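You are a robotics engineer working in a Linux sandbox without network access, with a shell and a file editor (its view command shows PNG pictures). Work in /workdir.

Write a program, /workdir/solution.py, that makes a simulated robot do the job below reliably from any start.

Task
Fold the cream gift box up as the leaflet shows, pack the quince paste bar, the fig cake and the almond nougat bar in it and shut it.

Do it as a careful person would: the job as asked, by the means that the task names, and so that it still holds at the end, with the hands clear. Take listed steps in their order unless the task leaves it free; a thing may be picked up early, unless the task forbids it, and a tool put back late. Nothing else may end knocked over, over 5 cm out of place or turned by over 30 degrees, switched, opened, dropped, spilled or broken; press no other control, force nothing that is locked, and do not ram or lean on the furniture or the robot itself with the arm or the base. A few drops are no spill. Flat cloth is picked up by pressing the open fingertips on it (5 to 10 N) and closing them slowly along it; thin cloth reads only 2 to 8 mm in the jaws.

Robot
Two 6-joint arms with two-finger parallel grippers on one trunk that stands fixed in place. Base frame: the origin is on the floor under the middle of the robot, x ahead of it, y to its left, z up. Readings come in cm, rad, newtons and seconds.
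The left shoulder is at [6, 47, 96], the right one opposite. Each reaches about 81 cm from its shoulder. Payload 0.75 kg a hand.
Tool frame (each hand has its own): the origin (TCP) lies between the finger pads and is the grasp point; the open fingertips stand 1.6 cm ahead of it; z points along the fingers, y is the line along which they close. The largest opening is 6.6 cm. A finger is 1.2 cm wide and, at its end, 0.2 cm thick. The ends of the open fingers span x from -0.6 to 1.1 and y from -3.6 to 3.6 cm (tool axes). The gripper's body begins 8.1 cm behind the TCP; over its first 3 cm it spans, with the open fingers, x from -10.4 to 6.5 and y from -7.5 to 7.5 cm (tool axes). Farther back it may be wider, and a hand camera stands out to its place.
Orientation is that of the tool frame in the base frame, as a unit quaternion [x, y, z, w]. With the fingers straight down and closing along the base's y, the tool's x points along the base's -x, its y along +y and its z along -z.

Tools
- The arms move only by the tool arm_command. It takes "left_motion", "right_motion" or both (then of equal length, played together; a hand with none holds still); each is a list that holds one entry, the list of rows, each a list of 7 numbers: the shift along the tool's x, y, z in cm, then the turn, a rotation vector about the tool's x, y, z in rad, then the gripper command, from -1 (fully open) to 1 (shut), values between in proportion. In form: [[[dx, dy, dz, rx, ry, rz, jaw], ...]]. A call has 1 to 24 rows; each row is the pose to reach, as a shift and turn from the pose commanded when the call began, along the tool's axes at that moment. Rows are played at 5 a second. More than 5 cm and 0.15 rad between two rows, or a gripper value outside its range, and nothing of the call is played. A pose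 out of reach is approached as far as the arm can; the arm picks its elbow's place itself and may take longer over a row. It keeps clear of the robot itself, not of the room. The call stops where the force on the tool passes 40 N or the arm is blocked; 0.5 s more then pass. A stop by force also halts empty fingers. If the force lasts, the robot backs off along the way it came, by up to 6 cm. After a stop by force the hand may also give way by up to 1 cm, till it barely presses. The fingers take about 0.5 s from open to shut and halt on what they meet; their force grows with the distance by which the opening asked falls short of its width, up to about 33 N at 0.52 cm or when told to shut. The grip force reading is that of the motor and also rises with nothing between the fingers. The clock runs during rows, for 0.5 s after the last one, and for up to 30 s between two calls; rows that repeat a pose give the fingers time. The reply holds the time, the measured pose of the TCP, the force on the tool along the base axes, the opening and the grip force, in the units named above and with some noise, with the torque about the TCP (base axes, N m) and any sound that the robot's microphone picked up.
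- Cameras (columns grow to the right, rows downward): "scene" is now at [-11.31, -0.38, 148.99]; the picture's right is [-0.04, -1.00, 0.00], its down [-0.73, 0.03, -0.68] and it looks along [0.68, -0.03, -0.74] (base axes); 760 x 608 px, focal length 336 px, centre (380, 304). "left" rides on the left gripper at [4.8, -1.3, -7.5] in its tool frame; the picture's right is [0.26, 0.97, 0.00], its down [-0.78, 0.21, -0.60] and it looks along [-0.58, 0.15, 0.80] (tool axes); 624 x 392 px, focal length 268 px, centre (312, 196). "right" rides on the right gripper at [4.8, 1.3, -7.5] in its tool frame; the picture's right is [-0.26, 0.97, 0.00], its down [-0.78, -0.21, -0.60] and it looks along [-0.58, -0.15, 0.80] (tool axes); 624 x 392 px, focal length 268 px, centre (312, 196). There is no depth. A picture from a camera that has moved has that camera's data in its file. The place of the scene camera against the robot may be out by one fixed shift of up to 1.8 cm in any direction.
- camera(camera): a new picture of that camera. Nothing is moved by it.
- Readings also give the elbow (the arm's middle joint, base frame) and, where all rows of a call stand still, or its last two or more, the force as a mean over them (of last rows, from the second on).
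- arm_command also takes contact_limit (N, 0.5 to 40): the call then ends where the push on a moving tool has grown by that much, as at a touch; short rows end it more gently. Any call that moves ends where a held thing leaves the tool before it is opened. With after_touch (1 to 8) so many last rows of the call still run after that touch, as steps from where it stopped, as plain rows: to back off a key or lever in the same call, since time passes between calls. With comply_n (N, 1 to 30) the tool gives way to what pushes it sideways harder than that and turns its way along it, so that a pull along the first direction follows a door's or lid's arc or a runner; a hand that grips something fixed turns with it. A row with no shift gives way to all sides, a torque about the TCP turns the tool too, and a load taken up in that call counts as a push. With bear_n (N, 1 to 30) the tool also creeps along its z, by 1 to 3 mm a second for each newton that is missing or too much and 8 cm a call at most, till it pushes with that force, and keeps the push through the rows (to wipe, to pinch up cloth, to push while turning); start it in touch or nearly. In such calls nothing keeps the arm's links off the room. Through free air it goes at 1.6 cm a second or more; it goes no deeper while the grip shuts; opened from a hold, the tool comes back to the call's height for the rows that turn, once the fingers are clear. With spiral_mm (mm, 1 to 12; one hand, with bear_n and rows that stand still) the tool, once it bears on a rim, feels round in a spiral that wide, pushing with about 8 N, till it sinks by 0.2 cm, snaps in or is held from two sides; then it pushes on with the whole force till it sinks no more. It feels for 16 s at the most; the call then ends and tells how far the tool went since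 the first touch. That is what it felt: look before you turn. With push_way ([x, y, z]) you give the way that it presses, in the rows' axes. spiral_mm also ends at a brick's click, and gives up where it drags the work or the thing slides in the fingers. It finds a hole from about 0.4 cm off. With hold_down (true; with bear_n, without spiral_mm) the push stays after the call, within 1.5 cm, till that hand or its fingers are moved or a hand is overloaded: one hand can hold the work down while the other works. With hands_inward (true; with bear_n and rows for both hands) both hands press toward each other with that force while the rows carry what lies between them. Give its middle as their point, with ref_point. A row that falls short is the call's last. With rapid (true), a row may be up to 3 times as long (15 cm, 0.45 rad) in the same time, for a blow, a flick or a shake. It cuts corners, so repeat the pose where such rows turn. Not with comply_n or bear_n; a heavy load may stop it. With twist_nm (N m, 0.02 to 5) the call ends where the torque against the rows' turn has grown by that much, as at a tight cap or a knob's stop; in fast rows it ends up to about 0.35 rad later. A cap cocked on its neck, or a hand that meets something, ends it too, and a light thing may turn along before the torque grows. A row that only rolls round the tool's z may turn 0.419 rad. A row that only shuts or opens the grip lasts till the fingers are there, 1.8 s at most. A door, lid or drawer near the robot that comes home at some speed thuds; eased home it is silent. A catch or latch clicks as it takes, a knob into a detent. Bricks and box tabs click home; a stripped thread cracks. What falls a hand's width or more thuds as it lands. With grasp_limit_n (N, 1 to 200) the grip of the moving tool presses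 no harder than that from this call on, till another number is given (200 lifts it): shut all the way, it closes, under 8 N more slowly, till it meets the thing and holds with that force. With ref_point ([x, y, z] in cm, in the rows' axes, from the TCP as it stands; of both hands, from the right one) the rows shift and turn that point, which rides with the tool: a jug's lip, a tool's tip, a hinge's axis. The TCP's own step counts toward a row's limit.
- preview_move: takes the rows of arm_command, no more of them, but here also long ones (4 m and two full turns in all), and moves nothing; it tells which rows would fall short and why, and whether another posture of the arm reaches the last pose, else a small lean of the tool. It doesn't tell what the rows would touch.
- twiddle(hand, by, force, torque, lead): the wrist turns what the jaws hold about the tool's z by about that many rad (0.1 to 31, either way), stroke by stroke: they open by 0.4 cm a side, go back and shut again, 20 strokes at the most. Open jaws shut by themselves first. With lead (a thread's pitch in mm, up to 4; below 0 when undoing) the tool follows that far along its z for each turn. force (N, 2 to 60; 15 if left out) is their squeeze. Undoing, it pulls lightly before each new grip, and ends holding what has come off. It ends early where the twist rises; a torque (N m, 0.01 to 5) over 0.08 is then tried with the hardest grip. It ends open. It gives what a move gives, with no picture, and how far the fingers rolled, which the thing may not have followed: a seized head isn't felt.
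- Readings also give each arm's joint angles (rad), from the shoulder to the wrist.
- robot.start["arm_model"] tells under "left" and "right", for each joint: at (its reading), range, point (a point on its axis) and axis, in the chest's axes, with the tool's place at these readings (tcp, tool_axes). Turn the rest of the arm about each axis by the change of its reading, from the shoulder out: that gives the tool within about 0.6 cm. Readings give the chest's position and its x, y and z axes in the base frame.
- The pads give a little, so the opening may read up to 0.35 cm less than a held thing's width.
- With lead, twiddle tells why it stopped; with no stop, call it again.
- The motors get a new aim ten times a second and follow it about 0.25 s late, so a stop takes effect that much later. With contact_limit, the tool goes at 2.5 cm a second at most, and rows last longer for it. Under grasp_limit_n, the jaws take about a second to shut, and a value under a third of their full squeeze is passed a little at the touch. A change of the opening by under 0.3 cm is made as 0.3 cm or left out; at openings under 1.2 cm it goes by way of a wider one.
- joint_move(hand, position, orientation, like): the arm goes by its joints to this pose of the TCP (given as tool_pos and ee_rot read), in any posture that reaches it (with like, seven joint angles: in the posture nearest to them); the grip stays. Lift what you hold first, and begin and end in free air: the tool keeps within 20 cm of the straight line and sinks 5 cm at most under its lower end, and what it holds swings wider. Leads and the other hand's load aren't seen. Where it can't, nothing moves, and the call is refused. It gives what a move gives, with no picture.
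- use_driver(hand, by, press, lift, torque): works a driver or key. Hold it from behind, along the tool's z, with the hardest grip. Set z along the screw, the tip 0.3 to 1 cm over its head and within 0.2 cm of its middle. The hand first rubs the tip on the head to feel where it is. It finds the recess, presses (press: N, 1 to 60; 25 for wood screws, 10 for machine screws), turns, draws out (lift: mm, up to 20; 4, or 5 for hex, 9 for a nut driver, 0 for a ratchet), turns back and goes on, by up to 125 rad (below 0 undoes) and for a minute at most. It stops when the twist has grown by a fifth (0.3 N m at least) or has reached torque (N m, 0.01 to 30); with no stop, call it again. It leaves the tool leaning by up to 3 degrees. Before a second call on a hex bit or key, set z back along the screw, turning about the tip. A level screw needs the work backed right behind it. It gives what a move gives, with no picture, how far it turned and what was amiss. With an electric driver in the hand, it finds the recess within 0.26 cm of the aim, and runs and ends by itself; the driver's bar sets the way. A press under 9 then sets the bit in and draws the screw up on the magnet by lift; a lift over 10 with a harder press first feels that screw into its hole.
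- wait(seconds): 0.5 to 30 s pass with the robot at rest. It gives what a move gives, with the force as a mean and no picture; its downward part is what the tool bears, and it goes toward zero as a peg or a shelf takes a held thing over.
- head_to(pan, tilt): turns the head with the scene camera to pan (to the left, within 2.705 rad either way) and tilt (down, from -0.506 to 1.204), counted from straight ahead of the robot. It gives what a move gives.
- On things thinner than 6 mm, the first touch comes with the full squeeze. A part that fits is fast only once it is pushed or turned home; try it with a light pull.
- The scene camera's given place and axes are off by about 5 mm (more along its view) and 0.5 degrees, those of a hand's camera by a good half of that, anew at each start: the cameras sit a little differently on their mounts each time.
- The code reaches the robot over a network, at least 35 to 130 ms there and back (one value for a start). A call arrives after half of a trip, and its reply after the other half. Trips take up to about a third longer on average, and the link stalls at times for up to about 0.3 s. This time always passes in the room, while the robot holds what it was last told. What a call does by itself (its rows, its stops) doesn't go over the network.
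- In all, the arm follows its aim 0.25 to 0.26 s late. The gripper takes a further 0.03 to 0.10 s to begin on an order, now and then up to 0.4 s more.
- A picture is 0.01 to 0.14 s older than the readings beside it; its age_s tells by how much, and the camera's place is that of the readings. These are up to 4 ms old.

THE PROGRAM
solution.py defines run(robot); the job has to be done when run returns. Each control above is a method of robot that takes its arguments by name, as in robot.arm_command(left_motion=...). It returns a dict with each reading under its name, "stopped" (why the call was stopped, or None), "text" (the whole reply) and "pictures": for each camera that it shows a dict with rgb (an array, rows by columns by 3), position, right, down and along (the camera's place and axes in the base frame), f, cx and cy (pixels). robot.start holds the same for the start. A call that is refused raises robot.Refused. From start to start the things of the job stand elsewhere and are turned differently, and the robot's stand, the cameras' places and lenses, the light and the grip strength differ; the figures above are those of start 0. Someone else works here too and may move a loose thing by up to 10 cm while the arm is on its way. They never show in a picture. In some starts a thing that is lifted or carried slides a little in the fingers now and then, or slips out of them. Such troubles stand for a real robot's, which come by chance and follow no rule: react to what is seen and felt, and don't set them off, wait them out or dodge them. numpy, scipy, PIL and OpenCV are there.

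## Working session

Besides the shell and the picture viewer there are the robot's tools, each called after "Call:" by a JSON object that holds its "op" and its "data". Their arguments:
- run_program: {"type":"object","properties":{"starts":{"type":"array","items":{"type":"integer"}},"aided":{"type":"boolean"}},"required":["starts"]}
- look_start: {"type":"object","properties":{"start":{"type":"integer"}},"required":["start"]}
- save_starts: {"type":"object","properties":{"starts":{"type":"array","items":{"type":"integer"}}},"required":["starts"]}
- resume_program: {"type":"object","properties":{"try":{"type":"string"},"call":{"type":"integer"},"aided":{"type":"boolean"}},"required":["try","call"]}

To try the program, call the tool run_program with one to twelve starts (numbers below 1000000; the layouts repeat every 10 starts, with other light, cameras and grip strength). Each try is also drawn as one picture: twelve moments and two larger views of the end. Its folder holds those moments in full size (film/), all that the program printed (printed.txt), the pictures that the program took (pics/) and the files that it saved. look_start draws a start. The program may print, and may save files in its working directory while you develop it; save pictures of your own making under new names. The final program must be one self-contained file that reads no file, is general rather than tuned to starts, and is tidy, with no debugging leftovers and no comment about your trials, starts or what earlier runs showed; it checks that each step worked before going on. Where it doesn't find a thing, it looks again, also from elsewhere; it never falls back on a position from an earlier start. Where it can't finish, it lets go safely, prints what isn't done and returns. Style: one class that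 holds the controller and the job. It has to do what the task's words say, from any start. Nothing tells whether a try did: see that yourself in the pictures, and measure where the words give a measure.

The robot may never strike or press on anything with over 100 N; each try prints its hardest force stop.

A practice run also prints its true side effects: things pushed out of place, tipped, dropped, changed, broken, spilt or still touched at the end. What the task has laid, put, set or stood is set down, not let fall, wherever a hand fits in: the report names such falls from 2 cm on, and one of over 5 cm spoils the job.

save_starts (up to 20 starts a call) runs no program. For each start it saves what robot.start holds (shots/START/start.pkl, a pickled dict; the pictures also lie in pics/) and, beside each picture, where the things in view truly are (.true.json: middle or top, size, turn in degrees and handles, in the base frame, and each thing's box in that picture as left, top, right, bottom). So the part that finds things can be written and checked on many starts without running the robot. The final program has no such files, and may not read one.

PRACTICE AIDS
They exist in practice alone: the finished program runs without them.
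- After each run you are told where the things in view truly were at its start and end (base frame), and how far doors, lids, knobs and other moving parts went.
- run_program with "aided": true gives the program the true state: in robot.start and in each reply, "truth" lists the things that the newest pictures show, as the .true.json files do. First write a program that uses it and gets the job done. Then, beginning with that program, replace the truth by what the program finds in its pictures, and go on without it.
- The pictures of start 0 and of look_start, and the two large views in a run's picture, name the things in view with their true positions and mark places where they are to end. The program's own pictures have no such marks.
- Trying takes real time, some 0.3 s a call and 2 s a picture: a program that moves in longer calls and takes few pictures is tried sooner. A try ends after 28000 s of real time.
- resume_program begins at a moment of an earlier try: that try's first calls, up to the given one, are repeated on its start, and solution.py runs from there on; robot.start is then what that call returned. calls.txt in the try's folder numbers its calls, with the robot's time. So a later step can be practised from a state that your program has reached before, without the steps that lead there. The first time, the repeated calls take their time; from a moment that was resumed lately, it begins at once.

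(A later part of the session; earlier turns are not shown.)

```bash
cd /workdir && cat src/b_core.py
```

```text
def to_table(view, pose, height, key, cell=0.5):
    """A layer of the view as a map of the plane at this height: rows along x, columns along y."""
    x, y = np.meshgrid(np.arange(*MAP_X, cell), np.arange(*MAP_Y, cell), indexing="ij")
    return sample(view[key], project(view, pose, np.stack([x, y, np.full_like(x, height)], -1)))


MAP_X, MAP_Y = (-10.0, 95.0), (-70.0, 70.0)
PRESS_POINTS = [np.array([side * u, v, CARD]) for side in (-1, 1) for u, v in (
    (19, 0), (13, 0), (12.7, -8.3), (12.7, 8.3), (11.3, 18), (6, 24.5), (7, -8.4), (7, 13), (7, 0))]
BLANK_MIDDLE = np.array([0.0, 6.0, 0.0])
HOLD_FORCE = 17.0
NIP = 1.15  # the opening that holds a wing against the lid without flattening its crease
SLOTS = (-5.4, 0.0, 5.4)  # u of the packets in the box
ASIDE = np.array([22.0, -3.0, 15.0])  # where a hand is clear of the box, in the box frame


class BoxPacker:
    """Drives both arms and does the job."""

    def __init__(self, robot):
        self.robot = robot
        self.reading = robot.start
        self.offset = {hand: np.zeros(6) for hand in HANDS}  # true joint angles less the readings
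        self.mount_error = {camera: np.zeros(6) for camera in (*HANDS, "scene")}
        self.white = {}
        self.goal, self.aim, self.way, self.push, self.jaw = {}, {}, {}, {}, {}
        for hand in HANDS:
            self.resync(hand)
            self.jaw[hand] = self.width(hand)
        self.sightings, self.fingertips, self.stations = [], [], []
        self.origin, self.yaw, self.folds = np.zeros(3), 0.0, {}
        self.clicks, self.latched, self.ready = 0, set(), False

    # ------------------------------------------------------------------------------------ motion

    def joints(self, hand):
        return np.array(self.reading[f"{hand}_joint angles"])[[0, 1, 3, 4, 5, 6]]

    def width(self, hand):
        return self.reading[f"{hand}_gripper_width"]

    def where(self, hand):
        return forward(hand, self.joints(hand) + self.offset[hand])

    def resync(self, hand):
        """Takes the arm's measured posture as its commanded one, as the robot does after a stop."""
        self.goal[hand] = self.joints(hand) + self.offset[hand]
        self.aim[hand] = self.joints(hand) - JOINT_SAG
        self.way[hand], self.push[hand] = np.zeros(6), np.zeros(3)

    def rows(self, hand, waypoints, step):
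        """Straight lines through the waypoints (tip, axes, jaw, push), cut into rows; None keeps a value."""
        last = [*forward(hand, self.goal[hand]), self.jaw[hand], self.push[hand]]
        rows = []
        for waypoint in waypoints:
            tip, axes, jaw, push = [old if new is None else np.asarray(new, float)
                                    for old, new in itertools.zip_longest(last, waypoint)]
            turn = to_rotvec(last[1].T @ axes)
            count = int(np.ceil(max(1, np.linalg.norm(tip - last[0]) / step - 1e-6, np.linalg.norm(turn) / 0.11,
                                    np.linalg.norm(push - last[3]) / 5)))
            for part in np.arange(1, count + 1) / count:
                q = inverse(hand, last[0] + part * (tip - last[0]), last[1] @ from_rotvec(part * turn))
                rows.append((q, last[2] + part * (jaw - last[2]), last[3] + part * (push - last[3])))
            last = [tip, axes, jaw, push]
        return rows

    def joint_rows(self, hand, tip, axes, jaw):
        """Rows for a straight flight in which the wrist's joints turn evenly, so that it cannot flip."""
        start, end = self.goal[hand], inverse(hand, tip, axes)
        first = last = forward(hand, start)
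        rows, q = [], start
        for part in np.linspace(0, 1, 300)[1:-1]:
            q = q + (end - start) / 299
            q[:3] += np.linalg.solve(levers(hand, q)[:3].T, first[0] + part * (tip - first[0]) - forward(hand, q)[0])
            pose = forward(hand, q)
            if np.linalg.norm(pose[0] - last[0]) > 3.0 or np.linalg.norm(to_rotvec(last[1].T @ pose[1])) > 0.1:
                rows.append((q, jaw, np.zeros(3)))
                last = pose
        return rows + [(end, jaw, np.zeros(3))]

    def play(self, paths, hold=0, settle=False, **options):
        """Plays rows on one arm or both, leading each joint by its friction; False after a stop."""
        length = max(map(len, paths.values())) + hold
        for first in range(0, length, 24):
            motions = {}
            for hand, path in paths.items():
                start, motion = forward(hand, self.aim[hand]), []
                for k in range(first, min(first + 24, length)):
                    q, jaw, push = path[min(k, len(path) - 1)]
                    self.way[hand] = np.clip(self.way[hand] + (q - self.goal[hand]) / 0.002, -1, 1)
                    self.aim[hand] = within_row(hand, self.aim[hand], q - self.offset[hand] - JOINT_SAG + JOINT_LAG * self.way[hand]
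                                                + levers(hand, q) @ push / 100 / JOINT_STIFFNESS)
                    self.goal[hand], self.jaw[hand], self.push[hand] = q, float(jaw), push
                    motion.append(command_row(start, forward(hand, self.aim[hand]), jaw))
                motions[f"{hand}_motion"] = [motion]
            try:
                self.reading = self.robot.arm_command(**motions, **options)
            except self.robot.Refused as refusal:
                raise Failure(f"a move was refused: {refusal}") from refusal
            self.clicks += self.reading["text"].partition("heard:")[2].count("click")
            if self.reading["stopped"] or "out of reach" in self.reading["text"]:
                holding = {hand: [(self.goal[hand], self.jaw[hand], self.push[hand])] * 2
                           for hand in HANDS if hand not in paths and self.push[hand].any() and self.reading["stopped"]}
                for hand in HANDS if self.reading["stopped"] else paths:
                    self.resync(hand)
                if holding:
                    self.play(holding)
                return False
        if settle:
            for hand in paths:
                error = self.joints(hand) + self.offset[hand] - self.goal[hand]
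                self.aim[hand] = self.aim[hand] + 0.7 * error * (abs(self.way[hand]) > 0.99)
        return True

    def can_follow(self, hand, postures):
        """Asks the robot whether the arm can pass through these joint angles without meeting the robot itself."""
        postures = [*np.linspace(self.goal[hand], postures[0], 7)[1:-1], *postures]
        motion = [command_row(forward(hand, self.aim[hand]), forward(hand, q - self.offset[hand] - JOINT_SAG), OPEN)
                  for q in postures]
        try:
            return "fall short" not in self.robot.preview_move(**{f"{hand}_motion": [motion]})["text"]
        except self.robot.Refused:
            return False

    def move(self, hand, *waypoints, step=3.0, **options):
        return self.play({hand: self.rows(hand, waypoints, step)}, **options)

    def touch(self, hand, *waypoints, **options):
        """A move that has to reach its end."""
        if not self.move(hand, *waypoints, **options):
            raise Failure(f"the {hand} hand was stopped")

    def move_both(self, waypoints, step=3.0, **options):
        """Moves the hands together, so that they pass each of their waypoints at the same time."""
        return self.play({hand: self.rows(hand, points, step) for hand, points in waypoints.items()}, **options)

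    def fly(self, targets):
        """Takes hands through free air to (tip, axes, jaw)."""
        paths = {}
        for hand, target in targets.items():
            try:
                paths[hand] = self.rows(hand, [target], 3.5)
                if abs(np.diff([self.goal[hand]] + [row[0] for row in paths[hand]], axis=0)).max() > 0.3:
                    raise OutOfReach("the wrist would flip")
            except OutOfReach:
                paths[hand] = self.joint_rows(hand, *target[:3])
        if not self.play(paths, hold=1, settle=True):
            raise Failure("an arm was stopped on its way")

    def at(self, point):
        return self.origin + rz(self.yaw) @ point

    def in_box(self, hand):
        """Where the hand's fingertips are, in the box frame."""
        return rz(-self.yaw) @ (self.where(hand)[0] - self.origin)

    def pose(self, hand, point, axes, jaw=0.0, finger=(0, 0, 0), push=(0, 0, 0)):
        """A waypoint from values in the box frame, given as for the right hand and mirrored for the left.

        The point is midway between the fingertips, or on the one that lies more in the direction finger.
        """
        flip = rz(self.yaw) @ np.diag([HANDS[hand], 1.0, 1.0])
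        tip = point - axes[:, 1] * np.sign(axes[:, 1] @ finger) * jaw / 2
        return self.origin + flip @ tip, flip @ axes @ np.diag([1.0, HANDS[hand], 1.0]), jaw, flip @ push

    def room_pose(self, hand, point, azimuth, elevation, roll=0.0):
        """The same from values in the base frame, with the height counted from the table."""
        flip = MIRROR if hand == "left" else np.eye(3)
        return flip @ point + self.origin[2] * UP, flip @ lean(azimuth, elevation, roll) @ flip

    def park(self):
        self.fly({hand: (*self.room_pose(hand, (27, -41, 99 - self.origin[2]), -160, 85), OPEN) for hand in HANDS})

    # ------------------------------------------------------------------------------------ seeing

    def take(self, camera):
        """A new picture, white-balanced and split into the layers that the searches use."""
        picture = self.robot.camera(camera=camera)["pictures"][camera]
        rgb = gaussian_filter(picture["rgb"].astype(np.float32), (0.7, 0.7, 0))
        bright = (rgb[..., 0] > 150) & (rgb[..., 2] > 0.64 * rgb[..., 0])
        if camera not in self.white and bright.sum() > 3000:
            self.white[camera] = np.median(rgb[bright], 0)
        red, green, blue = np.moveaxis(rgb * 205 / self.white.get(camera, np.array([210, 200, 180])), -1, 0)
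        axes = Rotation.from_matrix(np.column_stack([picture[key] for key in ("right", "down", "along")])).as_matrix()
        view = {"camera": camera, "f": picture["f"], "centre": np.array([picture["cx"], picture["cy"]]) - 0.5,
                "mount": (np.array(picture["position"]), axes), "q": None,
                "red": red, "green": green, "blue": blue,
                "card": np.float32((blue > 0.66 * red) & (red > 78) & (green > 0.8 * red)),
                "wood": np.float32((blue < 0.6 * red) & (red > 40) & (green < 0.88 * red))}
        if camera in HANDS:
            view["q"] = self.joints(camera)
            tip, tool = forward(camera, view["q"])
            view["mount"] = (tool.T @ (view["mount"][0] - tip) + TIP, tool.T @ axes)
        return view

    @staticmethod
    def mounted(view, error):
        return view["mount"][0] + error[:3], view["mount"][1] @ from_rotvec(error[3:])

    def camera_pose(self, view, offset=None, mount_error=None):
        """Where the camera truly was, in the base frame."""
        camera = view["camera"]
        position, axes = self.mounted(view, (mount_error or self.mount_error)[camera])
        if camera not in HANDS:
            return position, axes
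        tip, tool = forward(camera, view["q"] + (offset or self.offset)[camera])
        return tip + tool @ (position - TIP), tool @ axes

    @staticmethod
    def in_box_frame(pose, origin, yaw):
        return rz(-yaw) @ (pose[0] - origin), rz(-yaw) @ pose[1]

    def search_blank(self, view):
        """Looks for the flat blank's shape all over the table, and for the table's height by its size."""
        pose, best = self.camera_pose(view), (0.0, None, None)
        heights = [self.origin[2]] if self.stations else np.arange(66.0, 84.0, 2.0)
        shapes = {}
        for yaw in range(-180, 180, 4):
            shape = np.zeros((65, 65), np.uint8)
            for panel in PANELS.values():
                cv2.fillConvexPoly(shape, np.int32(((panel[3] @ rz(yaw).T)[:, 1::-1] + 32) * 16), 1, shift=4)
            ring = cv2.dilate(shape, np.ones((7, 7), np.uint8)) - shape
            shapes[yaw] = np.float32(shape / shape.sum() - ring / ring.sum())
        for height in heights:
            signs = np.float32(to_table(view, pose, height, "card", 1.0) - to_table(view, pose, height, "wood", 1.0))
            for yaw, shape in shapes.items():
                _, score, _, (column, row) = cv2.minMaxLoc(cv2.matchTemplate(signs, shape, cv2.TM_CCORR))
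                if score > best[0]:
                    best = (score, np.array([MAP_X[0] + row + 32, MAP_Y[0] + column + 32, height]), yaw)
        if best[0] < 0.85:
            return False
        _, self.origin, self.yaw = best
        return self.track([view], reaches=(6, 4, 3, 2), slack=2.0) > 60

    def track(self, views, free=(), reaches=(12, 8, 5, 3, 2), slack=1.0):
        """Refines the box's place and the folds named in free; returns how many edge points agree."""
        cameras = [self.camera_pose(view) for view in views]

        def unpack(x):
            return (self.origin + [x[0], x[1], 0], self.yaw + x[2],
                    {**self.folds, **{name: self.folds.get(name, 0.0) + d for name, d in zip(free, x[3:])}})

        def state(x):
            origin, yaw, folds = unpack(x)
            return [self.in_box_frame(camera, origin, yaw) for camera in cameras], folds

        x, _, fitting = align(views, state, np.r_[slack, slack, 3 * slack, [6.0] * len(free)], reaches)
        self.origin, self.yaw, self.folds = unpack(x)
        return fitting

    def sight(self, view):
        """Notes where the camera stood against the flat blank, and where it saw the fingertips."""
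        position, axes = self.in_box_frame(self.camera_pose(view), self.origin, self.yaw)
        own = view["camera"] in HANDS

        def state(x):
            return [(position + x[:3], from_rotvec(x[3:]) @ axes)], {}

        spread = [1.0] * 3 + [0.06] * 3 if own else [3.0] * 3 + [0.04] * 3
        x, covariance, fitting = align([view], state, np.array(spread),
                                       (35, 25, 15, 8, 5, 3, 2) if own else (6, 4, 3, 2))
        note = {key: view[key] for key in ("camera", "q", "mount", "f", "centre")}
        if fitting > 45:
            noise = np.diag(np.square([0.05] * 3 + [0.002] * 3)) if own else 0.0
            self.sightings.append({**note, "pose": state(x)[0][0], "station": len(self.stations) - 1,
                                   "weight": np.linalg.inv(np.linalg.cholesky(covariance + noise))})
        if own and self.width(view["camera"]) > OPEN - 0.1:
            for outline in FINGER_OUTLINES * [1, HANDS[view["camera"]], 1]:
                pixels = project(view, view["mount"], outline)
                self.fingertips.append({**note, "point": outline[1:3].mean(0), "pixel": find_finger(view, pixels)
                                        + project(view, view["mount"], outline[1:3].mean(0))})

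    def calibrate(self):
        """Fits joint offsets, camera mounts, table height and the blank's places to all the sightings."""
        spread = np.r_[[0.04] * 12, ([0.25] * 3 + [0.005] * 3) * 2, [1.2] * 3 + [0.009] * 3]

        def unpack(x):
            return (dict(zip(HANDS, x[:12].reshape(2, 6))), dict(zip(self.mount_error, x[12:30].reshape(3, 6))),
                    x[30], x[31:].reshape(-1, 3))

        def errors(x):
            offset, mount_error, height, stations = unpack(x)
            rows = [x[:30] / spread]
            for note in self.sightings:
                bx, by, yaw = stations[note["station"]]
                position, axes = self.in_box_frame(self.camera_pose(note, offset, mount_error), [bx, by, height], yaw)
                rows.append(note["weight"] @ np.r_[position - note["pose"][0], to_rotvec(axes @ note["pose"][1].T)])
            for note in self.fingertips:
                mount = self.mounted(note, mount_error[note["camera"]])
                rows.append((project(note, mount, note["point"]) - note["pixel"]) / 1.5)
            return np.concatenate(rows)

        start = np.r_[np.ravel(list(self.offset.values())), np.ravel(list(self.mount_error.values())),
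                      self.origin[2], np.ravel(self.stations)]
        fit = least_squares(errors, start, loss="soft_l1", f_scale=2.0, x_scale="jac", max_nfev=30)
        offset, self.mount_error, height, stations = unpack(fit.x)
        for hand in HANDS:
            self.goal[hand] = self.goal[hand] + offset[hand] - self.offset[hand]
        self.offset, self.stations = offset, list(stations)
        self.origin, self.yaw = np.array([*stations[-1][:2], height]), stations[-1][2]
        return fit

    def find_blank(self):
        """Finds the flat blank in the scene camera, moving the arms out of the way if need be."""
        for attempt in range(3):
            view = self.take("scene")
            if self.search_blank(view):
                return view
            self.fly({hand: (*self.room_pose(hand, (26, -44, 99 + 3 * attempt - self.origin[2]), -170, 85), OPEN) for hand in HANDS})
        raise Failure("the flat box is not to be seen")

    def survey(self, poses):
        """Takes pictures of the blank from these poses of both hands and calibrates the robot with them."""
        for _ in range(3):
            view = self.find_blank()
            origin, yaw, count = self.origin, self.yaw, len(self.sightings)
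            self.stations.append(np.array([*origin[:2], yaw]))
            self.sight(view)
            for pose in poses:
                self.fly({hand: (*self.room_pose(hand, *pose), OPEN) for hand in HANDS})
                for hand in HANDS:
                    self.sight(self.take(hand))
            self.park()
            self.find_blank()
            if np.linalg.norm(self.origin - origin) < 0.3 and abs(wrap(self.yaw - yaw)) < 1.0:
                return self.calibrate()
            del self.sightings[count:], self.stations[-1]
        raise Failure("the box does not lie still")

    def map_table(self, view):
        """Notes the part of the table that is seen to be there, and where the things at its back begin."""
        pose = self.camera_pose(view)
        wood = np.uint8((to_table(view, pose, self.origin[2], "wood", 1.0) > 0.5) & (abs(np.arange(*MAP_Y)) < 48))
        _, labels, stats, _ = cv2.connectedComponentsWithStats(cv2.morphologyEx(wood, cv2.MORPH_OPEN, np.ones((3, 3))))
        areas = stats[1:, cv2.CC_STAT_AREA]
        rows, columns = np.nonzero(np.isin(labels, 1 + np.flatnonzero(areas > 0.25 * areas.max())))
        self.table = cv2.convexHull(np.float32(np.c_[rows + MAP_X[0], columns + MAP_Y[0]]))
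        blank = silhouette(view, self.in_box_frame(pose, self.origin, self.yaw), self.folds)
        view["other"] = view["card"] * (1 - cv2.dilate(blank, np.ones((7, 7), np.uint8)))
        x = np.arange(*MAP_X, 0.5)
        middle = abs(np.arange(*MAP_Y, 0.5)) < 25
        blocked = (to_table(view, pose, self.origin[2], "other")[:, middle] > 0.5).sum(1) > 16
        self.far = x[np.argmax((blocked & (x > 50)) | (x > 80))]

    # ------------------------------------------------------------------------- moving the blank

    def work_place(self):
        """Origin and yaw for the box, lid away from the robot; the flat blank lies a little askew, to leave room for the hand."""
        x = max(37.0, self.table[..., 0].min() + 8.5)
        if self.folds.get("back", 0) > 30:
            return np.array([x + 0.5, 0.0, self.origin[2]]), -90.0
        if self.folds.get("front", 0) > 22:
            return np.array([min(self.far - 28.0, x - 0.5), -1.0, self.origin[2]]), -90.0
        return np.array([min(self.far - 28.8, x - 0.5), 2.0, self.origin[2]]), -76.0

    def blank_path(self, middle, turn, count):
        """The blank's origin and yaw while its middle goes straight to this place and it turns so far."""
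        start = self.at(BLANK_MIDDLE)
        return [(start + part * (middle - start) - rz(self.yaw + part * turn) @ BLANK_MIDDLE, self.yaw + part * turn)
                for part in np.linspace(0, 1, count)]

    def plan_drag(self, middle, turn):
        """The two points, as far apart as can be, by which the hands can take the blank along that path."""
        path = self.blank_path(middle, turn, 4)
        farthest = [(origin + RIM[::4, 0] @ rz(yaw).T)[:, 0].max() for origin, yaw in path]
        if max(farthest) > max(self.far - 1.0, farthest[0] + 0.1):
            return None
        tracks = {hand: [] for hand in HANDS}
        for hand, point in itertools.product(HANDS, PRESS_POINTS):
            track = np.array([origin + rz(yaw) @ point for origin, yaw in path])
            try:
                for tip in track:
                    inverse(hand, tip, self.drag_axes(hand))
            except OutOfReach:
                continue
            if all(tip[0] > 28 and cv2.pointPolygonTest(self.table, tuple(map(float, tip[:2])), True) > 1 for tip in track):
                tracks[hand].append((point, track))
        pairs = [(np.linalg.norm(a - b), {"left": a, "right": b})
                 for (a, left), (b, right) in itertools.product(tracks["left"], tracks["right"])
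                 if (left - right)[:, 1].min() > 9]
        apart, points = max(pairs, key=lambda pair: pair[0], default=(0, None))
        return points if apart > 22 or abs(turn) < 15 else None

    def drag_axes(self, hand):
        return self.room_pose(hand, (0, 0, 0), -112, 58)[1]

    def drag(self, points, middle, turn):
        """Presses two fingertips on the blank and slides it over the table."""
        path = self.blank_path(middle, turn, 9)
        tracks = {hand: np.array([origin + rz(yaw) @ point for origin, yaw in path]) + 0.3 * UP
                  for hand, point in points.items()}
        self.fly({hand: (track[0] + 7 * UP, self.drag_axes(hand), 0.0) for hand, track in tracks.items()})
        self.move_both({hand: [(track[0] + 1.5 * UP,)] for hand, track in tracks.items()}, step=1.5, settle=True)
        self.move_both({hand: [(track[0],), (None, None, None, -10 * UP)] for hand, track in tracks.items()}, step=0.5)
        pace = max(np.linalg.norm(np.diff(track, axis=0), axis=1).max() for track in tracks.values())
        paths = {}
        for hand, track in tracks.items():
            fine = np.array([np.interp(np.linspace(0, 8, int(8 * pace) + 4), range(9), c) for c in track.T]).T
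            paths[hand] = [(b, None, None, 5 * (b - a) / (np.linalg.norm(b - a) + 0.05) - 10 * UP)
                           for a, b in zip(fine, fine[1:])]
        self.play({hand: [(inverse(hand, tip, self.drag_axes(hand)), 0.0, push) for tip, _, _, push in path]
                   for hand, path in paths.items()}, hold=1)
        self.move_both({hand: [(self.where(hand)[0], None, None, np.zeros(3)), (self.where(hand)[0] + 7 * UP,)]
                        for hand in HANDS}, step=2.0)
        self.origin, self.yaw = path[-1]

    def place_blank(self):
        """Slides and turns the flat blank to where both arms can work on it, with its lid away from the robot."""
        for _ in range(12):
            self.map_table(self.find_blank())
            origin, yaw = self.work_place()
            goal, needed = origin + rz(yaw) @ BLANK_MIDDLE, wrap(yaw - self.yaw)
            pivot = np.array([min(self.far - 26.5, 43.0), 0.0, self.origin[2]])
            if abs(needed) < 4 and np.linalg.norm(self.origin - origin) < 1.5:
                return
            for limit in (60, 48, 36, 24, 12, 0):
                turn = np.clip(needed, -limit, limit)
                middle = goal if turn == needed else pivot
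                points = self.plan_drag(middle, turn)
                if points:
                    self.drag(points, middle, turn)
                    self.park()
                    break
        raise Failure("the flat box could not be brought into place")

    def prepare(self):
        self.robot.head_to(pan=0.0, tilt=0.95)
        self.park()
        self.survey([((36, -14, 20), -130, 85, 0), ((42, -15, 16), -100, 62, 35), ((33, -13, 17), -130, 60, 80)])
        self.map_table(self.find_blank())
        self.mark("surveyed")
        self.clear_room(list(WRAPPERS))
        self.mark("cleared")
        self.place_blank()
        self.survey([((38, -17, 9), -90, 35, 90), ((48, -14, 11), -90, 45, 90), ((36, -11, 11), -110, 65, 0),
                     ((38, -12, 13), -150, 55, 60)])
        self.ready = True
```

```bash
cd /workdir && cat src/c_fold.py
```

```text
    # ----------------------------------------------------------------------------------- folding

    def box_camera(self, view):
        return self.in_box_frame(self.camera_pose(view), self.origin, self.yaw)

    def in_place(self):
        """Whether the scene camera shows the box, and not the bare table, where the box is thought to be."""
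        view = self.take("scene")
        inside = cv2.erode(silhouette(view, self.box_camera(view), self.folds), np.ones((5, 5), np.uint8))
        bare, card = ((view[key] * inside).sum() for key in ("wood", "card"))
        self.bare = bare / (bare + card + 1)
        return bare < 0.12 * (bare + card) + 40

    def confirm(self):
        if not self.in_place():
            raise Failure("the box has moved")

    def locate(self, view):
        """Finds the box in the scene camera after it may have been pushed some way from where it was."""
        camera, margin, best = self.camera_pose(view), 60, None
        for turn in range(-45, 46, 3):
            mask = silhouette(view, self.in_box_frame(camera, self.origin, self.yaw + turn), self.folds)
            grown = cv2.dilate(mask, np.ones((7, 7), np.uint8))
            x, y, w, h = cv2.boundingRect(grown)
            shape = np.float32(grown)[y:y + h, x:x + w] - 2 * mask[y:y + h, x:x + w]
            wood = np.pad(view["wood"], margin)[y:y + h + 2 * margin, x:x + w + 2 * margin]
            _, score, _, corner = cv2.minMaxLoc(cv2.matchTemplate(wood, shape, cv2.TM_CCORR))
            if best is None or score > best[0]:
                best = (score, turn, np.array(corner) - margin)
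        pixel = project(view, camera, self.origin) + best[2]
        self.origin, self.yaw = on_plane(view, camera, pixel, self.origin[2]), self.yaw + best[1]
        self.track([view], reaches=(5, 4, 3, 2))

    def evidence(self, view):
        """For each pixel, how much it speaks for the box being there, and the picture's slopes off the table's edges."""
        pixels = np.dstack(np.mgrid[:view["card"].shape[0], :view["card"].shape[1]][::-1])
        points = on_plane(view, self.camera_pose(view), pixels, self.origin[2])[..., :2]
        corners = self.table[:, 0]
        inside = np.inf
        for a, b in zip(corners, np.roll(corners, -1, 0)):
            inward = unit((b - a)[::-1] * [-1, 1])
            inside = np.minimum(inside, (points - a) @ inward * np.sign((corners.mean(0) - a) @ inward))
        sign = view["card"] * (inside > 1.5) * (points[..., 0] < self.far - 1) - view["wood"]
        slopes = [gaussian_filter(np.log(view["blue"] + 20), 1.0, order=order) * (abs(inside) > 2) for order in ((0, 1), (1, 0))]
        return sign * (0.25 if view["camera"] in HANDS else 1.0), slopes

    def measure(self, views, names, loose=()):
        """Finds in these views where the box is and how far the named creases, and the loose ones, are folded."""
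        def support(trial):
            folds = {**self.folds, **trial}
            return sum((silhouette(view, pose, folds) * sign).sum() + 6 * edge_support(view, slopes, pose, folds, trial)
                       for view, pose, (sign, slopes) in zip(views, poses, signs)) - 0.5 * sum(
                           abs(fold - expected.get(name, 0)) for name, fold in trial.items())

        signs, expected = [self.evidence(view) for view in views], dict(self.folds)
        free = [name for name in loose if name in self.folds and name not in names] + list(names)
        for groups, step in (([[name] for name in free if name not in names] + [names], 6), ([[name] for name in free], 3)):
            self.locate(views[0])
            poses = [self.box_camera(view) for view in views]
            for group in groups:
                trials = itertools.product(np.arange(0.0, 121, step), repeat=len(group))
                self.folds.update(max((dict(zip(group, trial)) for trial in trials), key=support))
        self.track(views, free, reaches=(5, 3, 2))
        return min(self.folds[name] for name in names)

    def inspect(self, *names):
        """Takes the hands aside and measures the box with all three cameras; returns the least fold of these creases."""
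        self.arrive({hand: self.pose(hand, ASIDE, lean(0, 85), OPEN) for hand in HANDS})
        views = [self.take(camera) for camera in ("scene", *HANDS)]
        self.keep(views, names)
        return self.measure(views, names, ("lid",) if self.latched else ("front", "back", "lid"))

    def withdraw(self, hand, *steps):
        """Takes the hand away by these steps in the box frame, without turning it."""
        tip = forward(hand, self.goal[hand])[0]
        ways = np.cumsum([(0, 0, 0), *steps], 0) * [HANDS[hand], 1, 1] @ rz(self.yaw).T
        self.move(hand, *[(tip + way, None, None, np.zeros(3)) for way in ways], step=2.5)

    def arrive(self, targets):
        """Takes hands to these waypoints; one that has to turn far does so out at the side of the box."""
        aside = {}
        for hand, (tip, axes, jaw, _) in targets.items():
            if abs(inverse(hand, tip, axes) - self.goal[hand])[3:].max() > 0.7:
                aside[hand] = (self.pose(hand, ASIDE, np.eye(3))[0], axes, jaw)
        if aside:
            self.move_both({hand: [(target[0],)] for hand, target in aside.items()}, step=4.0)
            self.fly(aside)
        self.fly(targets)

    def hold_down(self, hand, u, v, axes, jaw=0.0, above=8.0):
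        """Presses the fingertips on a flat part of the box."""
        def at(z, force=0.0):
            return self.pose(hand, np.array([u, v, CARD + 0.5 * abs(axes[2, 0]) + z]), axes, jaw, push=-force * UP)
        self.arrive({hand: at(above)})
        self.confirm()
        self.touch(hand, at(1.0), step=2.0, settle=True)
        self.touch(hand, at(0), at(0, HOLD_FORCE), step=0.5)

    def work(self, hand, waypoints, step, share=0.7):
        """Moves one hand while the other holds the box down and takes this share of the push."""
        holder, rows = OTHER[hand], self.rows(hand, waypoints, step)
        brace = [(self.goal[holder], self.jaw[holder], self.push[holder] * UP - share * push * [1, 1, 0])
                 for _, _, push in rows]
        if not self.play({hand: rows, holder: brace}):
            raise Failure(f"the {hand} hand was stopped")

    def follow(self, hand, waypoints, gain=2.0):
        """Like work, but halts at each waypoint and adds to the push what it takes to keep the soft arm on its way."""
        extra = np.zeros(3)
        for tip, axes, jaw, push in waypoints:
            self.work(hand, [(tip, axes, jaw, push + extra)], 0.7)
            extra = np.clip(extra + gain * (tip - self.where(hand)[0]), -6, 6)

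    def prise(self, hand, edge, outward, axes, radius, angle, force):
        """Lifts a flap off the table by the friction of one fingertip, pressed hard against its edge."""
        way = rz(outward) @ [1, 0, 0]

        def at(out, up, push=(0, 0, 0)):
            point = np.array([*edge, 0.2 * np.hypot(*axes[:2, 2])]) + out * way + up * UP
            return self.pose(hand, point, axes, OPEN, way, push)

        def arc(a, push):
            return at(radius * (cosd(a) - 1), radius * sind(a), -push * (cosd(a) * way + sind(a) * UP))

        self.arrive({hand: at(0.9, 4)})
        self.track([self.take(hand)], reaches=(8, 5, 3, 2), slack=0.3)
        self.move(hand, at(0.85, 0.8), step=1.5, settle=True)
        self.work(hand, [at(0.8, 0), at(0.8, 0, -4 * UP), at(0, 0, -4 * UP)]
                  + [at(0, 0, -4 * UP - force * part * way) for part in (0.2, 0.4, 0.6, 0.8, 1)], 0.25)
        self.work(hand, [at(0, 0, -2 * UP - force * way)] + [arc(a, force) for a in np.linspace(0, angle, 5)], 0.3)
        self.work(hand, [arc(angle, 0), at(1.5, radius * sind(angle))], 1.0)

    def raise_front(self):
        """Prises up the right front ear, slips a finger under it to the front wall and lifts that."""
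        axes = lean(-20, 30, 90)

        def at(u, fold, radius=4.6, inward=0.0, force=0.0):
            point = [u, -HALF_DEPTH, 0.15] + rx(-fold) @ [0, -radius, -0.55 * sind(fold)]
            return self.pose("right", point, axes, OPEN, -UP, force * rx(-fold) @ UP - [inward, 0, 0])

        self.hold_down("left", -3.0, -4.9, lean(22, 50))
        self.prise("right", (15.5, -7.9), 0, lean(0, 78, 90), 5.5, 30, 14)
        self.note("prised", "right front ear", cams=["right"])
        self.arrive({"right": self.pose("right", np.array([17.0, -9.7, 3]), axes, OPEN, -UP)})
        self.move("right", at(16.5, 12, 4.2), settle=True)
        self.work("right", [at(16.2, 0, 4.2), at(10.5, 0), at(10.3, 0, inward=4)], 0.5)
        self.work("right", [at(10.0, 8, inward=7, force=8), at(9.2, 14, inward=7, force=9), at(8.5, 22, inward=6, force=9)], 0.3)
        self.note("under", "front", "right front ear", cams=["right"])
        self.work("right", [at(8.2, fold, inward=2, force=9) for fold in range(30, 61, 10)], 0.8)
        self.note("60", "front", "right front ear", cams=["right"])
        self.work("right", [at(8.2, fold, inward=2, force=9) for fold in range(70, 91, 10)], 0.8)
        self.note("pushed", "front", "right front ear", cams=["right"])
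        self.work("right", [at(8.2, 65), at(8.2, 35), at(8.2, 20), at(17, 20)], 2.0)
        self.folds.update({"front": 42.0, "right front ear": 12.0})
        self.withdraw("left", (2, 2, 9), (18, 0, 2))
        self.withdraw("right", (4, 0, 8))

    def on_front(self, hand, fold, jaw, radius=2.9, shift=(0, 0, 0), force=0.0, roll=0.0):
        """The waypoint with the jaws astride the front wall; roll tips the box about its side that is nearer to the hand."""
        pivot = np.array([10.3, 0, 0])
        point = np.add([5.8, -HALF_DEPTH, CARD / 2], shift) + rx(-fold) @ [0, -radius, 0]
        return self.pose(hand, pivot + ry(roll) @ (point - pivot), ry(roll) @ rx(90 - fold) @ ry(20) @ lean(-90, 90, -90),
                         jaw, push=-force * UP)

    def check_pinch(self, hand, layers=1):
        if self.width(hand) < (layers - 0.75) * CARD:
            raise Failure(f"the {hand} hand has missed the card")

    def pinch_front(self, hand):
        """Takes the box by its front wall and sets it in its place; returns the wall's fold."""
        fold = max(self.folds["front"], 78)
        shift = (0, -3.0 * sind(max(70 - self.folds["front"], 0)), 0)
        jaw, deep = (4.0, 2.8) if self.latched else (5.6, 2.0)
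        self.arrive({hand: self.on_front(hand, fold, jaw, 9.0, shift)})
        self.confirm()
        self.touch(hand, self.on_front(hand, fold, jaw, deep, shift), step=1.5)
        self.move(hand, self.on_front(hand, fold, 0.0, deep + 0.4, shift), self.on_front(hand, fold, 0.0, 2.9, shift), hold=2)
        self.note("pinched %.2f" % self.width(hand), "front")
        self.check_pinch(hand)
        self.origin, self.yaw = self.work_place()
        self.touch(hand, self.on_front(hand, fold, 0.0), step=1.0)
        return fold

    def release_front(self, hand, fold):
        self.move(hand, self.on_front(hand, fold, 0.0), step=1.5)
        self.move(hand, *[self.on_front(hand, fold, 4.0, radius) for radius in (2.9, 2.9, 9.0)])

    def fold_front(self):
        """Bends the front wall far over the floor, so that it springs back to nearly upright."""
        self.move("right", *[self.on_front("right", fold, 0.0, force=4)
                             for fold in np.linspace(self.pinch_front("right"), 140, 7)], hold=1)
        self.note("turned", "front")
        self.move("right", *[self.on_front("right", fold, 0.0) for fold in range(124, 73, -10)])
        self.release_front("right", 76)
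        self.folds["front"] = 72.0
        self.note("rest", "front")

    def raise_back(self):
        """Lifts the box by its front wall to get the jaws round a wing of the lid, and swings the back wall up by that."""
        def on_wing(fold, jaw, force=0.0):
            normal, bend = rx(fold) @ UP, np.interp(fold, (15, 60), (35, 18))
            point = rx(fold) @ ([9.2, 11.8, 0] + ry(-bend) @ [0.4, 0, 0]) + [0, HALF_DEPTH, 0]
            axes = rx(min(fold, 85)) @ ry(-bend) @ lean(np.interp(fold, (15, 70), (0, 18)), 0, 90)
            return self.pose("left", point, axes, jaw, -normal, force * normal)

        def under(u, z):
            return self.pose("left", np.array([u, 17.5, z]), lean(0, 35, 90), 5.6, -UP)

        self.pinch_front("right")
        self.move("right", self.on_front("right", 78, 0.0, shift=9 * UP), step=2.0)
        self.arrive({"left": under(17.5, 3.5)})
        self.check_pinch("right")
        self.move("left", under(16.5, 0.5), under(9.8, 0.5), step=1.5)
        self.note("under", "front", "back", "left wing")
        self.move("right", self.on_front("right", 82, 0.0), step=1.5)
        self.move("left", under(9.8, 1.2), on_wing(8, 0.0), hold=2)
        self.note("pinched %.2f" % self.width("left"), "front", "back", "left wing")
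        self.release_front("right", 84)
        self.check_pinch("left")
        self.folds.update({"back": 8.0, "left wing": 30.0})
        self.hold_down("right", 0, -0.5, lean(-10, 55))
        self.work("left", [on_wing(8, 1.5)] + [on_wing(fold, 2.0, force=3) for fold in range(20, 91, 10)], 1.5)
        self.note("pushed", "back", "lid", "left wing")
        self.work("left", [on_wing(fold, 3.0) for fold in range(80, 39, -10)], 2.5)
        self.folds.update({"back": 44.0, "left wing": 18.0})
        self.withdraw("left", (9, 0, 3))
        self.withdraw("right", (0, 0, 8))

    def fold_back(self):
        """Bends the back wall far over the floor by the lid and holds it until the crease has set, so that it springs back upright.

        The floor bends its ears backward meanwhile.
        """
        def on_lid(fold, u=8.0, force=0.0):
            normal = rx(fold) @ UP
            point = rx(fold) @ [u, 11.0, -np.interp(fold, (85, 150), (0, 0.6))] + [0, HALF_DEPTH, 0]
            slant, bend = np.interp(fold, (60, 100, 145), (16, 18, 38)), np.interp(fold, (60, 145), (10, 0))
            return self.pose("left", point, rx(min(fold, 85)) @ ry(-bend) @ lean(slant, 0, 90), OPEN, -normal, force * normal)

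        start = np.clip(self.folds["back"] - 7, 32, 60)
        self.hold_down("right", 14.5, -1.5, lean(0, 45), 3.4)
        self.arrive({"left": on_lid(start, 18.0)})
        self.work("left", [on_lid(start)] + [on_lid(fold, force=3) for fold in np.linspace(start + 15, 156, 11)]
                  + [on_lid(160, force=9)] * 3, 1.5)
        self.note("pushed", "back", "lid", "left wing", "front")
        self.reading = self.robot.wait(seconds=25)
        self.work("left", [on_lid(fold) for fold in range(150, 69, -10)] + [on_lid(70, 17.5)], 2.5)
        self.folds.update({"back": 85.0, "lid": 3.0, "left back ear": -32.0, "right back ear": -32.0})
        self.note("back done", "back", "lid", "left wing", "front")
        self.withdraw("right", (0, 0, 8))

    def fold_ears(self, hand):
        """Pushes the ears on one side far inward, while the other hand holds the box down by its flat side."""
        self.hold_down(OTHER[hand], 14.0, 0.0, lean(0, 45), OPEN)
        for wall, side, start, slants, roll in (("back", 1, -55, (8, -10, -18), 5), ("front", -1, -25, (10, 10, 10), 35)):
            def at(angle, reach=3.9):
                turn, shift = panel_frames({**self.folds, f"right {wall} ear": angle})[f"right {wall} ear"]
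                point = [9.98 + reach, side * np.interp(angle, (40, 150), (8.9, 7.1)), -0.15]
                return self.pose(hand, turn @ point + shift, lean(np.interp(angle, (-55, -10, 150), slants), 34, roll))
            self.arrive({hand: at(start, 8.0)})
            self.work(hand, [at(start, 4.6)] + [at(angle) for angle in range(start + 15, 156, 15)], 1.0)
            self.note("pushed", wall, f"{hand} {wall} ear")
            self.work(hand, [at(angle) for angle in (120, 95, 70)] + [at(50, 9)], 2.0)
            self.folds[f"{hand} {wall} ear"] = 75.0
        self.withdraw(OTHER[hand], (0, 0, 8))

    def on_side(self, hand, folds, elevation, jaw, finger, radius, force=0.0, drag=0.0):
        """The waypoint with one fingertip on the outside of a side's inner wall, at these folds of its three creases."""
        turn, shift = panel_frames(dict(zip(("right outer", "right top", "right inner"), folds)))["right inner"]
        axes = rx(np.interp(elevation, (45, 62, 85), (0, 7, 21))) @ lean(0, elevation, 90)
        return self.pose(hand, turn @ [16.3 + radius, -1.4, -0.1] + shift, axes, jaw, finger * np.array([1, 0, -1]),
                         turn @ [drag, 0, force])

    def raise_side(self, hand):
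        """Tips the box by its front wall to get a finger under a side, sets it down again and swings the side upright."""
        names = [f"{hand} {part}" for part in ("outer", "top", "inner", "front ear", "back ear")] + ["front", "back"]
        holder = OTHER[hand]

        def under(u, z=0.7):
            return self.pose(hand, np.array([u, -1.4, z]), lean(0, 28, 90), OPEN, -UP)

        def at(folds, radius=3.2, force=0.0):
            return self.on_side(hand, folds, 33, 2.6, 1, radius, force)

        fold = self.pinch_front(holder)
        self.move(holder, self.on_front(holder, fold, 0.0, shift=1.2 * UP, roll=5), step=1.0, settle=True)
        self.arrive({hand: under(27.0, 4.0)})
        self.check_pinch(holder)
        self.touch(hand, under(25.5), under(19.2), step=1.5)
        self.note("under", *names[:3], "front")
        self.move(holder, *[self.on_front(holder, fold + 3, 0.0, force=force) for force in (0, HOLD_FORCE)], step=0.8)
        self.note("down", *names)
        self.work(hand, [at((outer, outer / 12, outer / 12), force=2) for outer in range(10, 91, 10)], 1.5)
        self.note("up", *names)
        self.work(hand, [at((outer, 0, 0)) for outer in (70, 50, 35)] + [at((33, 0, 0), 9.5)], 2.5)
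        self.folds[f"{hand} outer"] = 43.0
        self.release_front(holder, fold)
        self.withdraw(hand, (0, 0, 6))

    def roll_side(self, hand):
        """Pushes a side upright with one finger, just above its top strip so that the strip bends first."""
        names = [f"{hand} {part}" for part in ("outer", "top", "inner")] + ["front", "back"]

        def at(folds, radius, force=0.0, drag=0.0):
            return self.on_side(hand, folds, 35, 4.2, -1, radius, force, drag)

        start = (np.clip(self.folds[f"{hand} outer"] - 9, 28, 34), 0, 0)
        self.arrive({hand: at(start, 9.5)})
        if self.folds.get(f"{hand} inner", 0) > 30:
            self.work(hand, [at(start, 4.0)] + [at((outer, 46, 25), 1.9) for outer in range(45, 91, 15)], 1.0)
            self.note(f"upright {self.tipbox(hand)}", *names)
        else:
            self.work(hand, [at(start, 2.0)] + [at((outer, 5, 5), 2.9 - outer / 53, 3) for outer in range(45, 91, 15)], 1.5)
            self.note(f"upright {self.tipbox(hand)}", *names)
            self.follow(hand, [at((90, top, 8 + top / 3), 1.2, 11, top / 6) for top in (8, 16, 26, 36, 46)], gain=4.0)
        self.work(hand, [(None, None, None, -10 * UP)], 0.3)
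        self.note(f"level {self.tipbox(hand)} {np.linalg.norm(self.where(hand)[0] - forward(hand, self.goal[hand])[0]):.2f}", *names)
        if HANDS[hand] * self.in_box(hand)[0] > 10.9:
            raise Failure(f"the top of the {hand} side has not bent")
        self.folds.update({f"{hand} outer": 89.0, f"{hand} top": 46.0, f"{hand} inner": 25.0,
                           f"{hand} front ear": 89.0, f"{hand} back ear": 89.0})

    def lock_side(self, hand):
        """Rolls the inner wall down over the ears, squeezes it upright and slides its tabs into their slots."""
        names = [f"{hand} {part}" for part in ("outer", "top", "inner")] + ["front", "back"]

        def at(top, inner, elevation, jaw, radius, force=0.0, drag=0.0):
            return self.on_side(hand, (90, top, inner), elevation, jaw, -1, radius, force, drag)

        if not self.move(hand, at(66, 28, 31, 4.2, 1.0, 14, 4), at(98, 22, 29, 4.2, 1.0, 20, 16), step=0.3, hold=1):
            self.move(hand, at(98, 22, 29, 4.2, 1.0, 14, 10), step=0.3)
        self.note(f"top {self.tipbox(hand)}", *names)
        self.move(hand, at(85, 30, 40, 4.5, 1.0, 10, 6), at(85, 35, 88, 4.5, 1.3, 8, 6), step=0.5)
        self.note(f"turned {self.tipbox(hand)}", *names)
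        self.move(hand, at(98, 36, 90, 4.5, 1.6, 7, 6), at(98, 44, 93, 4.5, 2.8, 4, 4),
                  at(98, 53, 97, 4.2, 4.1, 2, 3), at(98, 58, 97, 3.8, 4.1, 2), step=0.3)
        self.note("astride", *names)
        self.move(hand, at(84, 80, 97, 2.8, 4.1, 0, -2), at(68, 103, 97, 2.0, 4.1, 0, -2), step=0.3)
        self.move(hand, (*at(64, 116, 97, 1.45, 4.1)[:2], 0.0, np.zeros(3)), hold=4)
        self.note("squeezed %.2f" % self.width(hand), *names)
        if not 2 * CARD < self.width(hand) < 5 * CARD:
            raise Failure(f"the {hand} side has not rolled over its ears")
        tip, axes, _, _ = at(70, 110, 92, 1.0, 3.0)
        for grip in (8, 12, 16, 16):
            self.move(hand, (tip, axes, None, np.zeros(3)), hold=3, step=0.2, grasp_limit_n=3)
            self.move(hand, (tip,), hold=3, grasp_limit_n=grip)
            self.note("gripped %.2f %s" % (self.width(hand), self.tipbox(hand)), *names)
            self.move(hand, (tip - 0.3 * UP, None, None, -1.7 * grip * UP), hold=2, step=0.2)
            self.note("slid %.2f %s" % (self.width(hand), self.tipbox(hand)), *names)
            if self.clicks >= 2:
                break
        self.move(hand, (tip, None, 3.0, np.zeros(3)), hold=2, grasp_limit_n=200)
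        self.move(hand, (tip + 5 * UP, None, 4.0), (tip + 8 * UP, None, OPEN), step=2.0)
        self.note("released", *names)

    def press_side(self, hand):
        """Lays the fingers across the top of a rolled side and presses it home."""
        names = [f"{hand} {part}" for part in ("outer", "top", "inner")] + ["front", "back"]

        def at(above, force=0.0):
            return self.pose(hand, np.array([8.6, 0.0, 5.5 + above]), lean(0, 30), 4.0, push=-force * UP)

        self.fly({hand: at(5.0)})
        self.move(hand, at(1.2), step=1.5, settle=True)
        self.move(hand, at(0), at(0, 22), step=0.4, hold=2)
        self.note(f"pressed {self.tipbox(hand)}", *names)
        self.withdraw(hand, (0, 0, 5))
        self.note("off", *names)

    def close_side(self, hand):
        """Rolls a side over the ears and latches it, while the other hand holds the box down by its upright front wall."""
        holder, self.clicks = OTHER[hand], 0
        self.pinch_front(holder)
        self.move(holder, *[self.on_front(holder, 91, 0.0, force=force) for force in (0, HOLD_FORCE)], step=0.5)
        self.folds["front"] = 90.0
        self.note("held", "front", "back")
        self.track([self.take("scene"), self.take(hand)], [f"{hand} outer"], reaches=(6, 4, 3, 2), slack=0.4)
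        self.report("tracked", [f"{hand} outer"])
        self.roll_side(hand)
        self.lock_side(hand)
        if self.clicks >= 2:
            self.press_side(hand)
        self.release_front(holder, 89)

    def side_latched(self, hand):
        """Whether a side stays upright by itself; one that has not latched springs back, with its creases half bent."""
        outer, top, inner = parts = [f"{hand} {part}" for part in ("outer", "top", "inner")]
        if self.clicks >= 2:
            self.folds.update(zip(parts, (90.0, 80.0, 99.0)))
            if self.inspect(outer) > 80:
                self.latched.add(hand)
                self.folds.update(zip(parts, (90.0, 80.0, 99.0)), front=88.0, back=88.0)
                return True
        self.folds.update(zip(parts, (50.0, 15.0, 50.0)))
        self.inspect(outer, inner)
        return False
```

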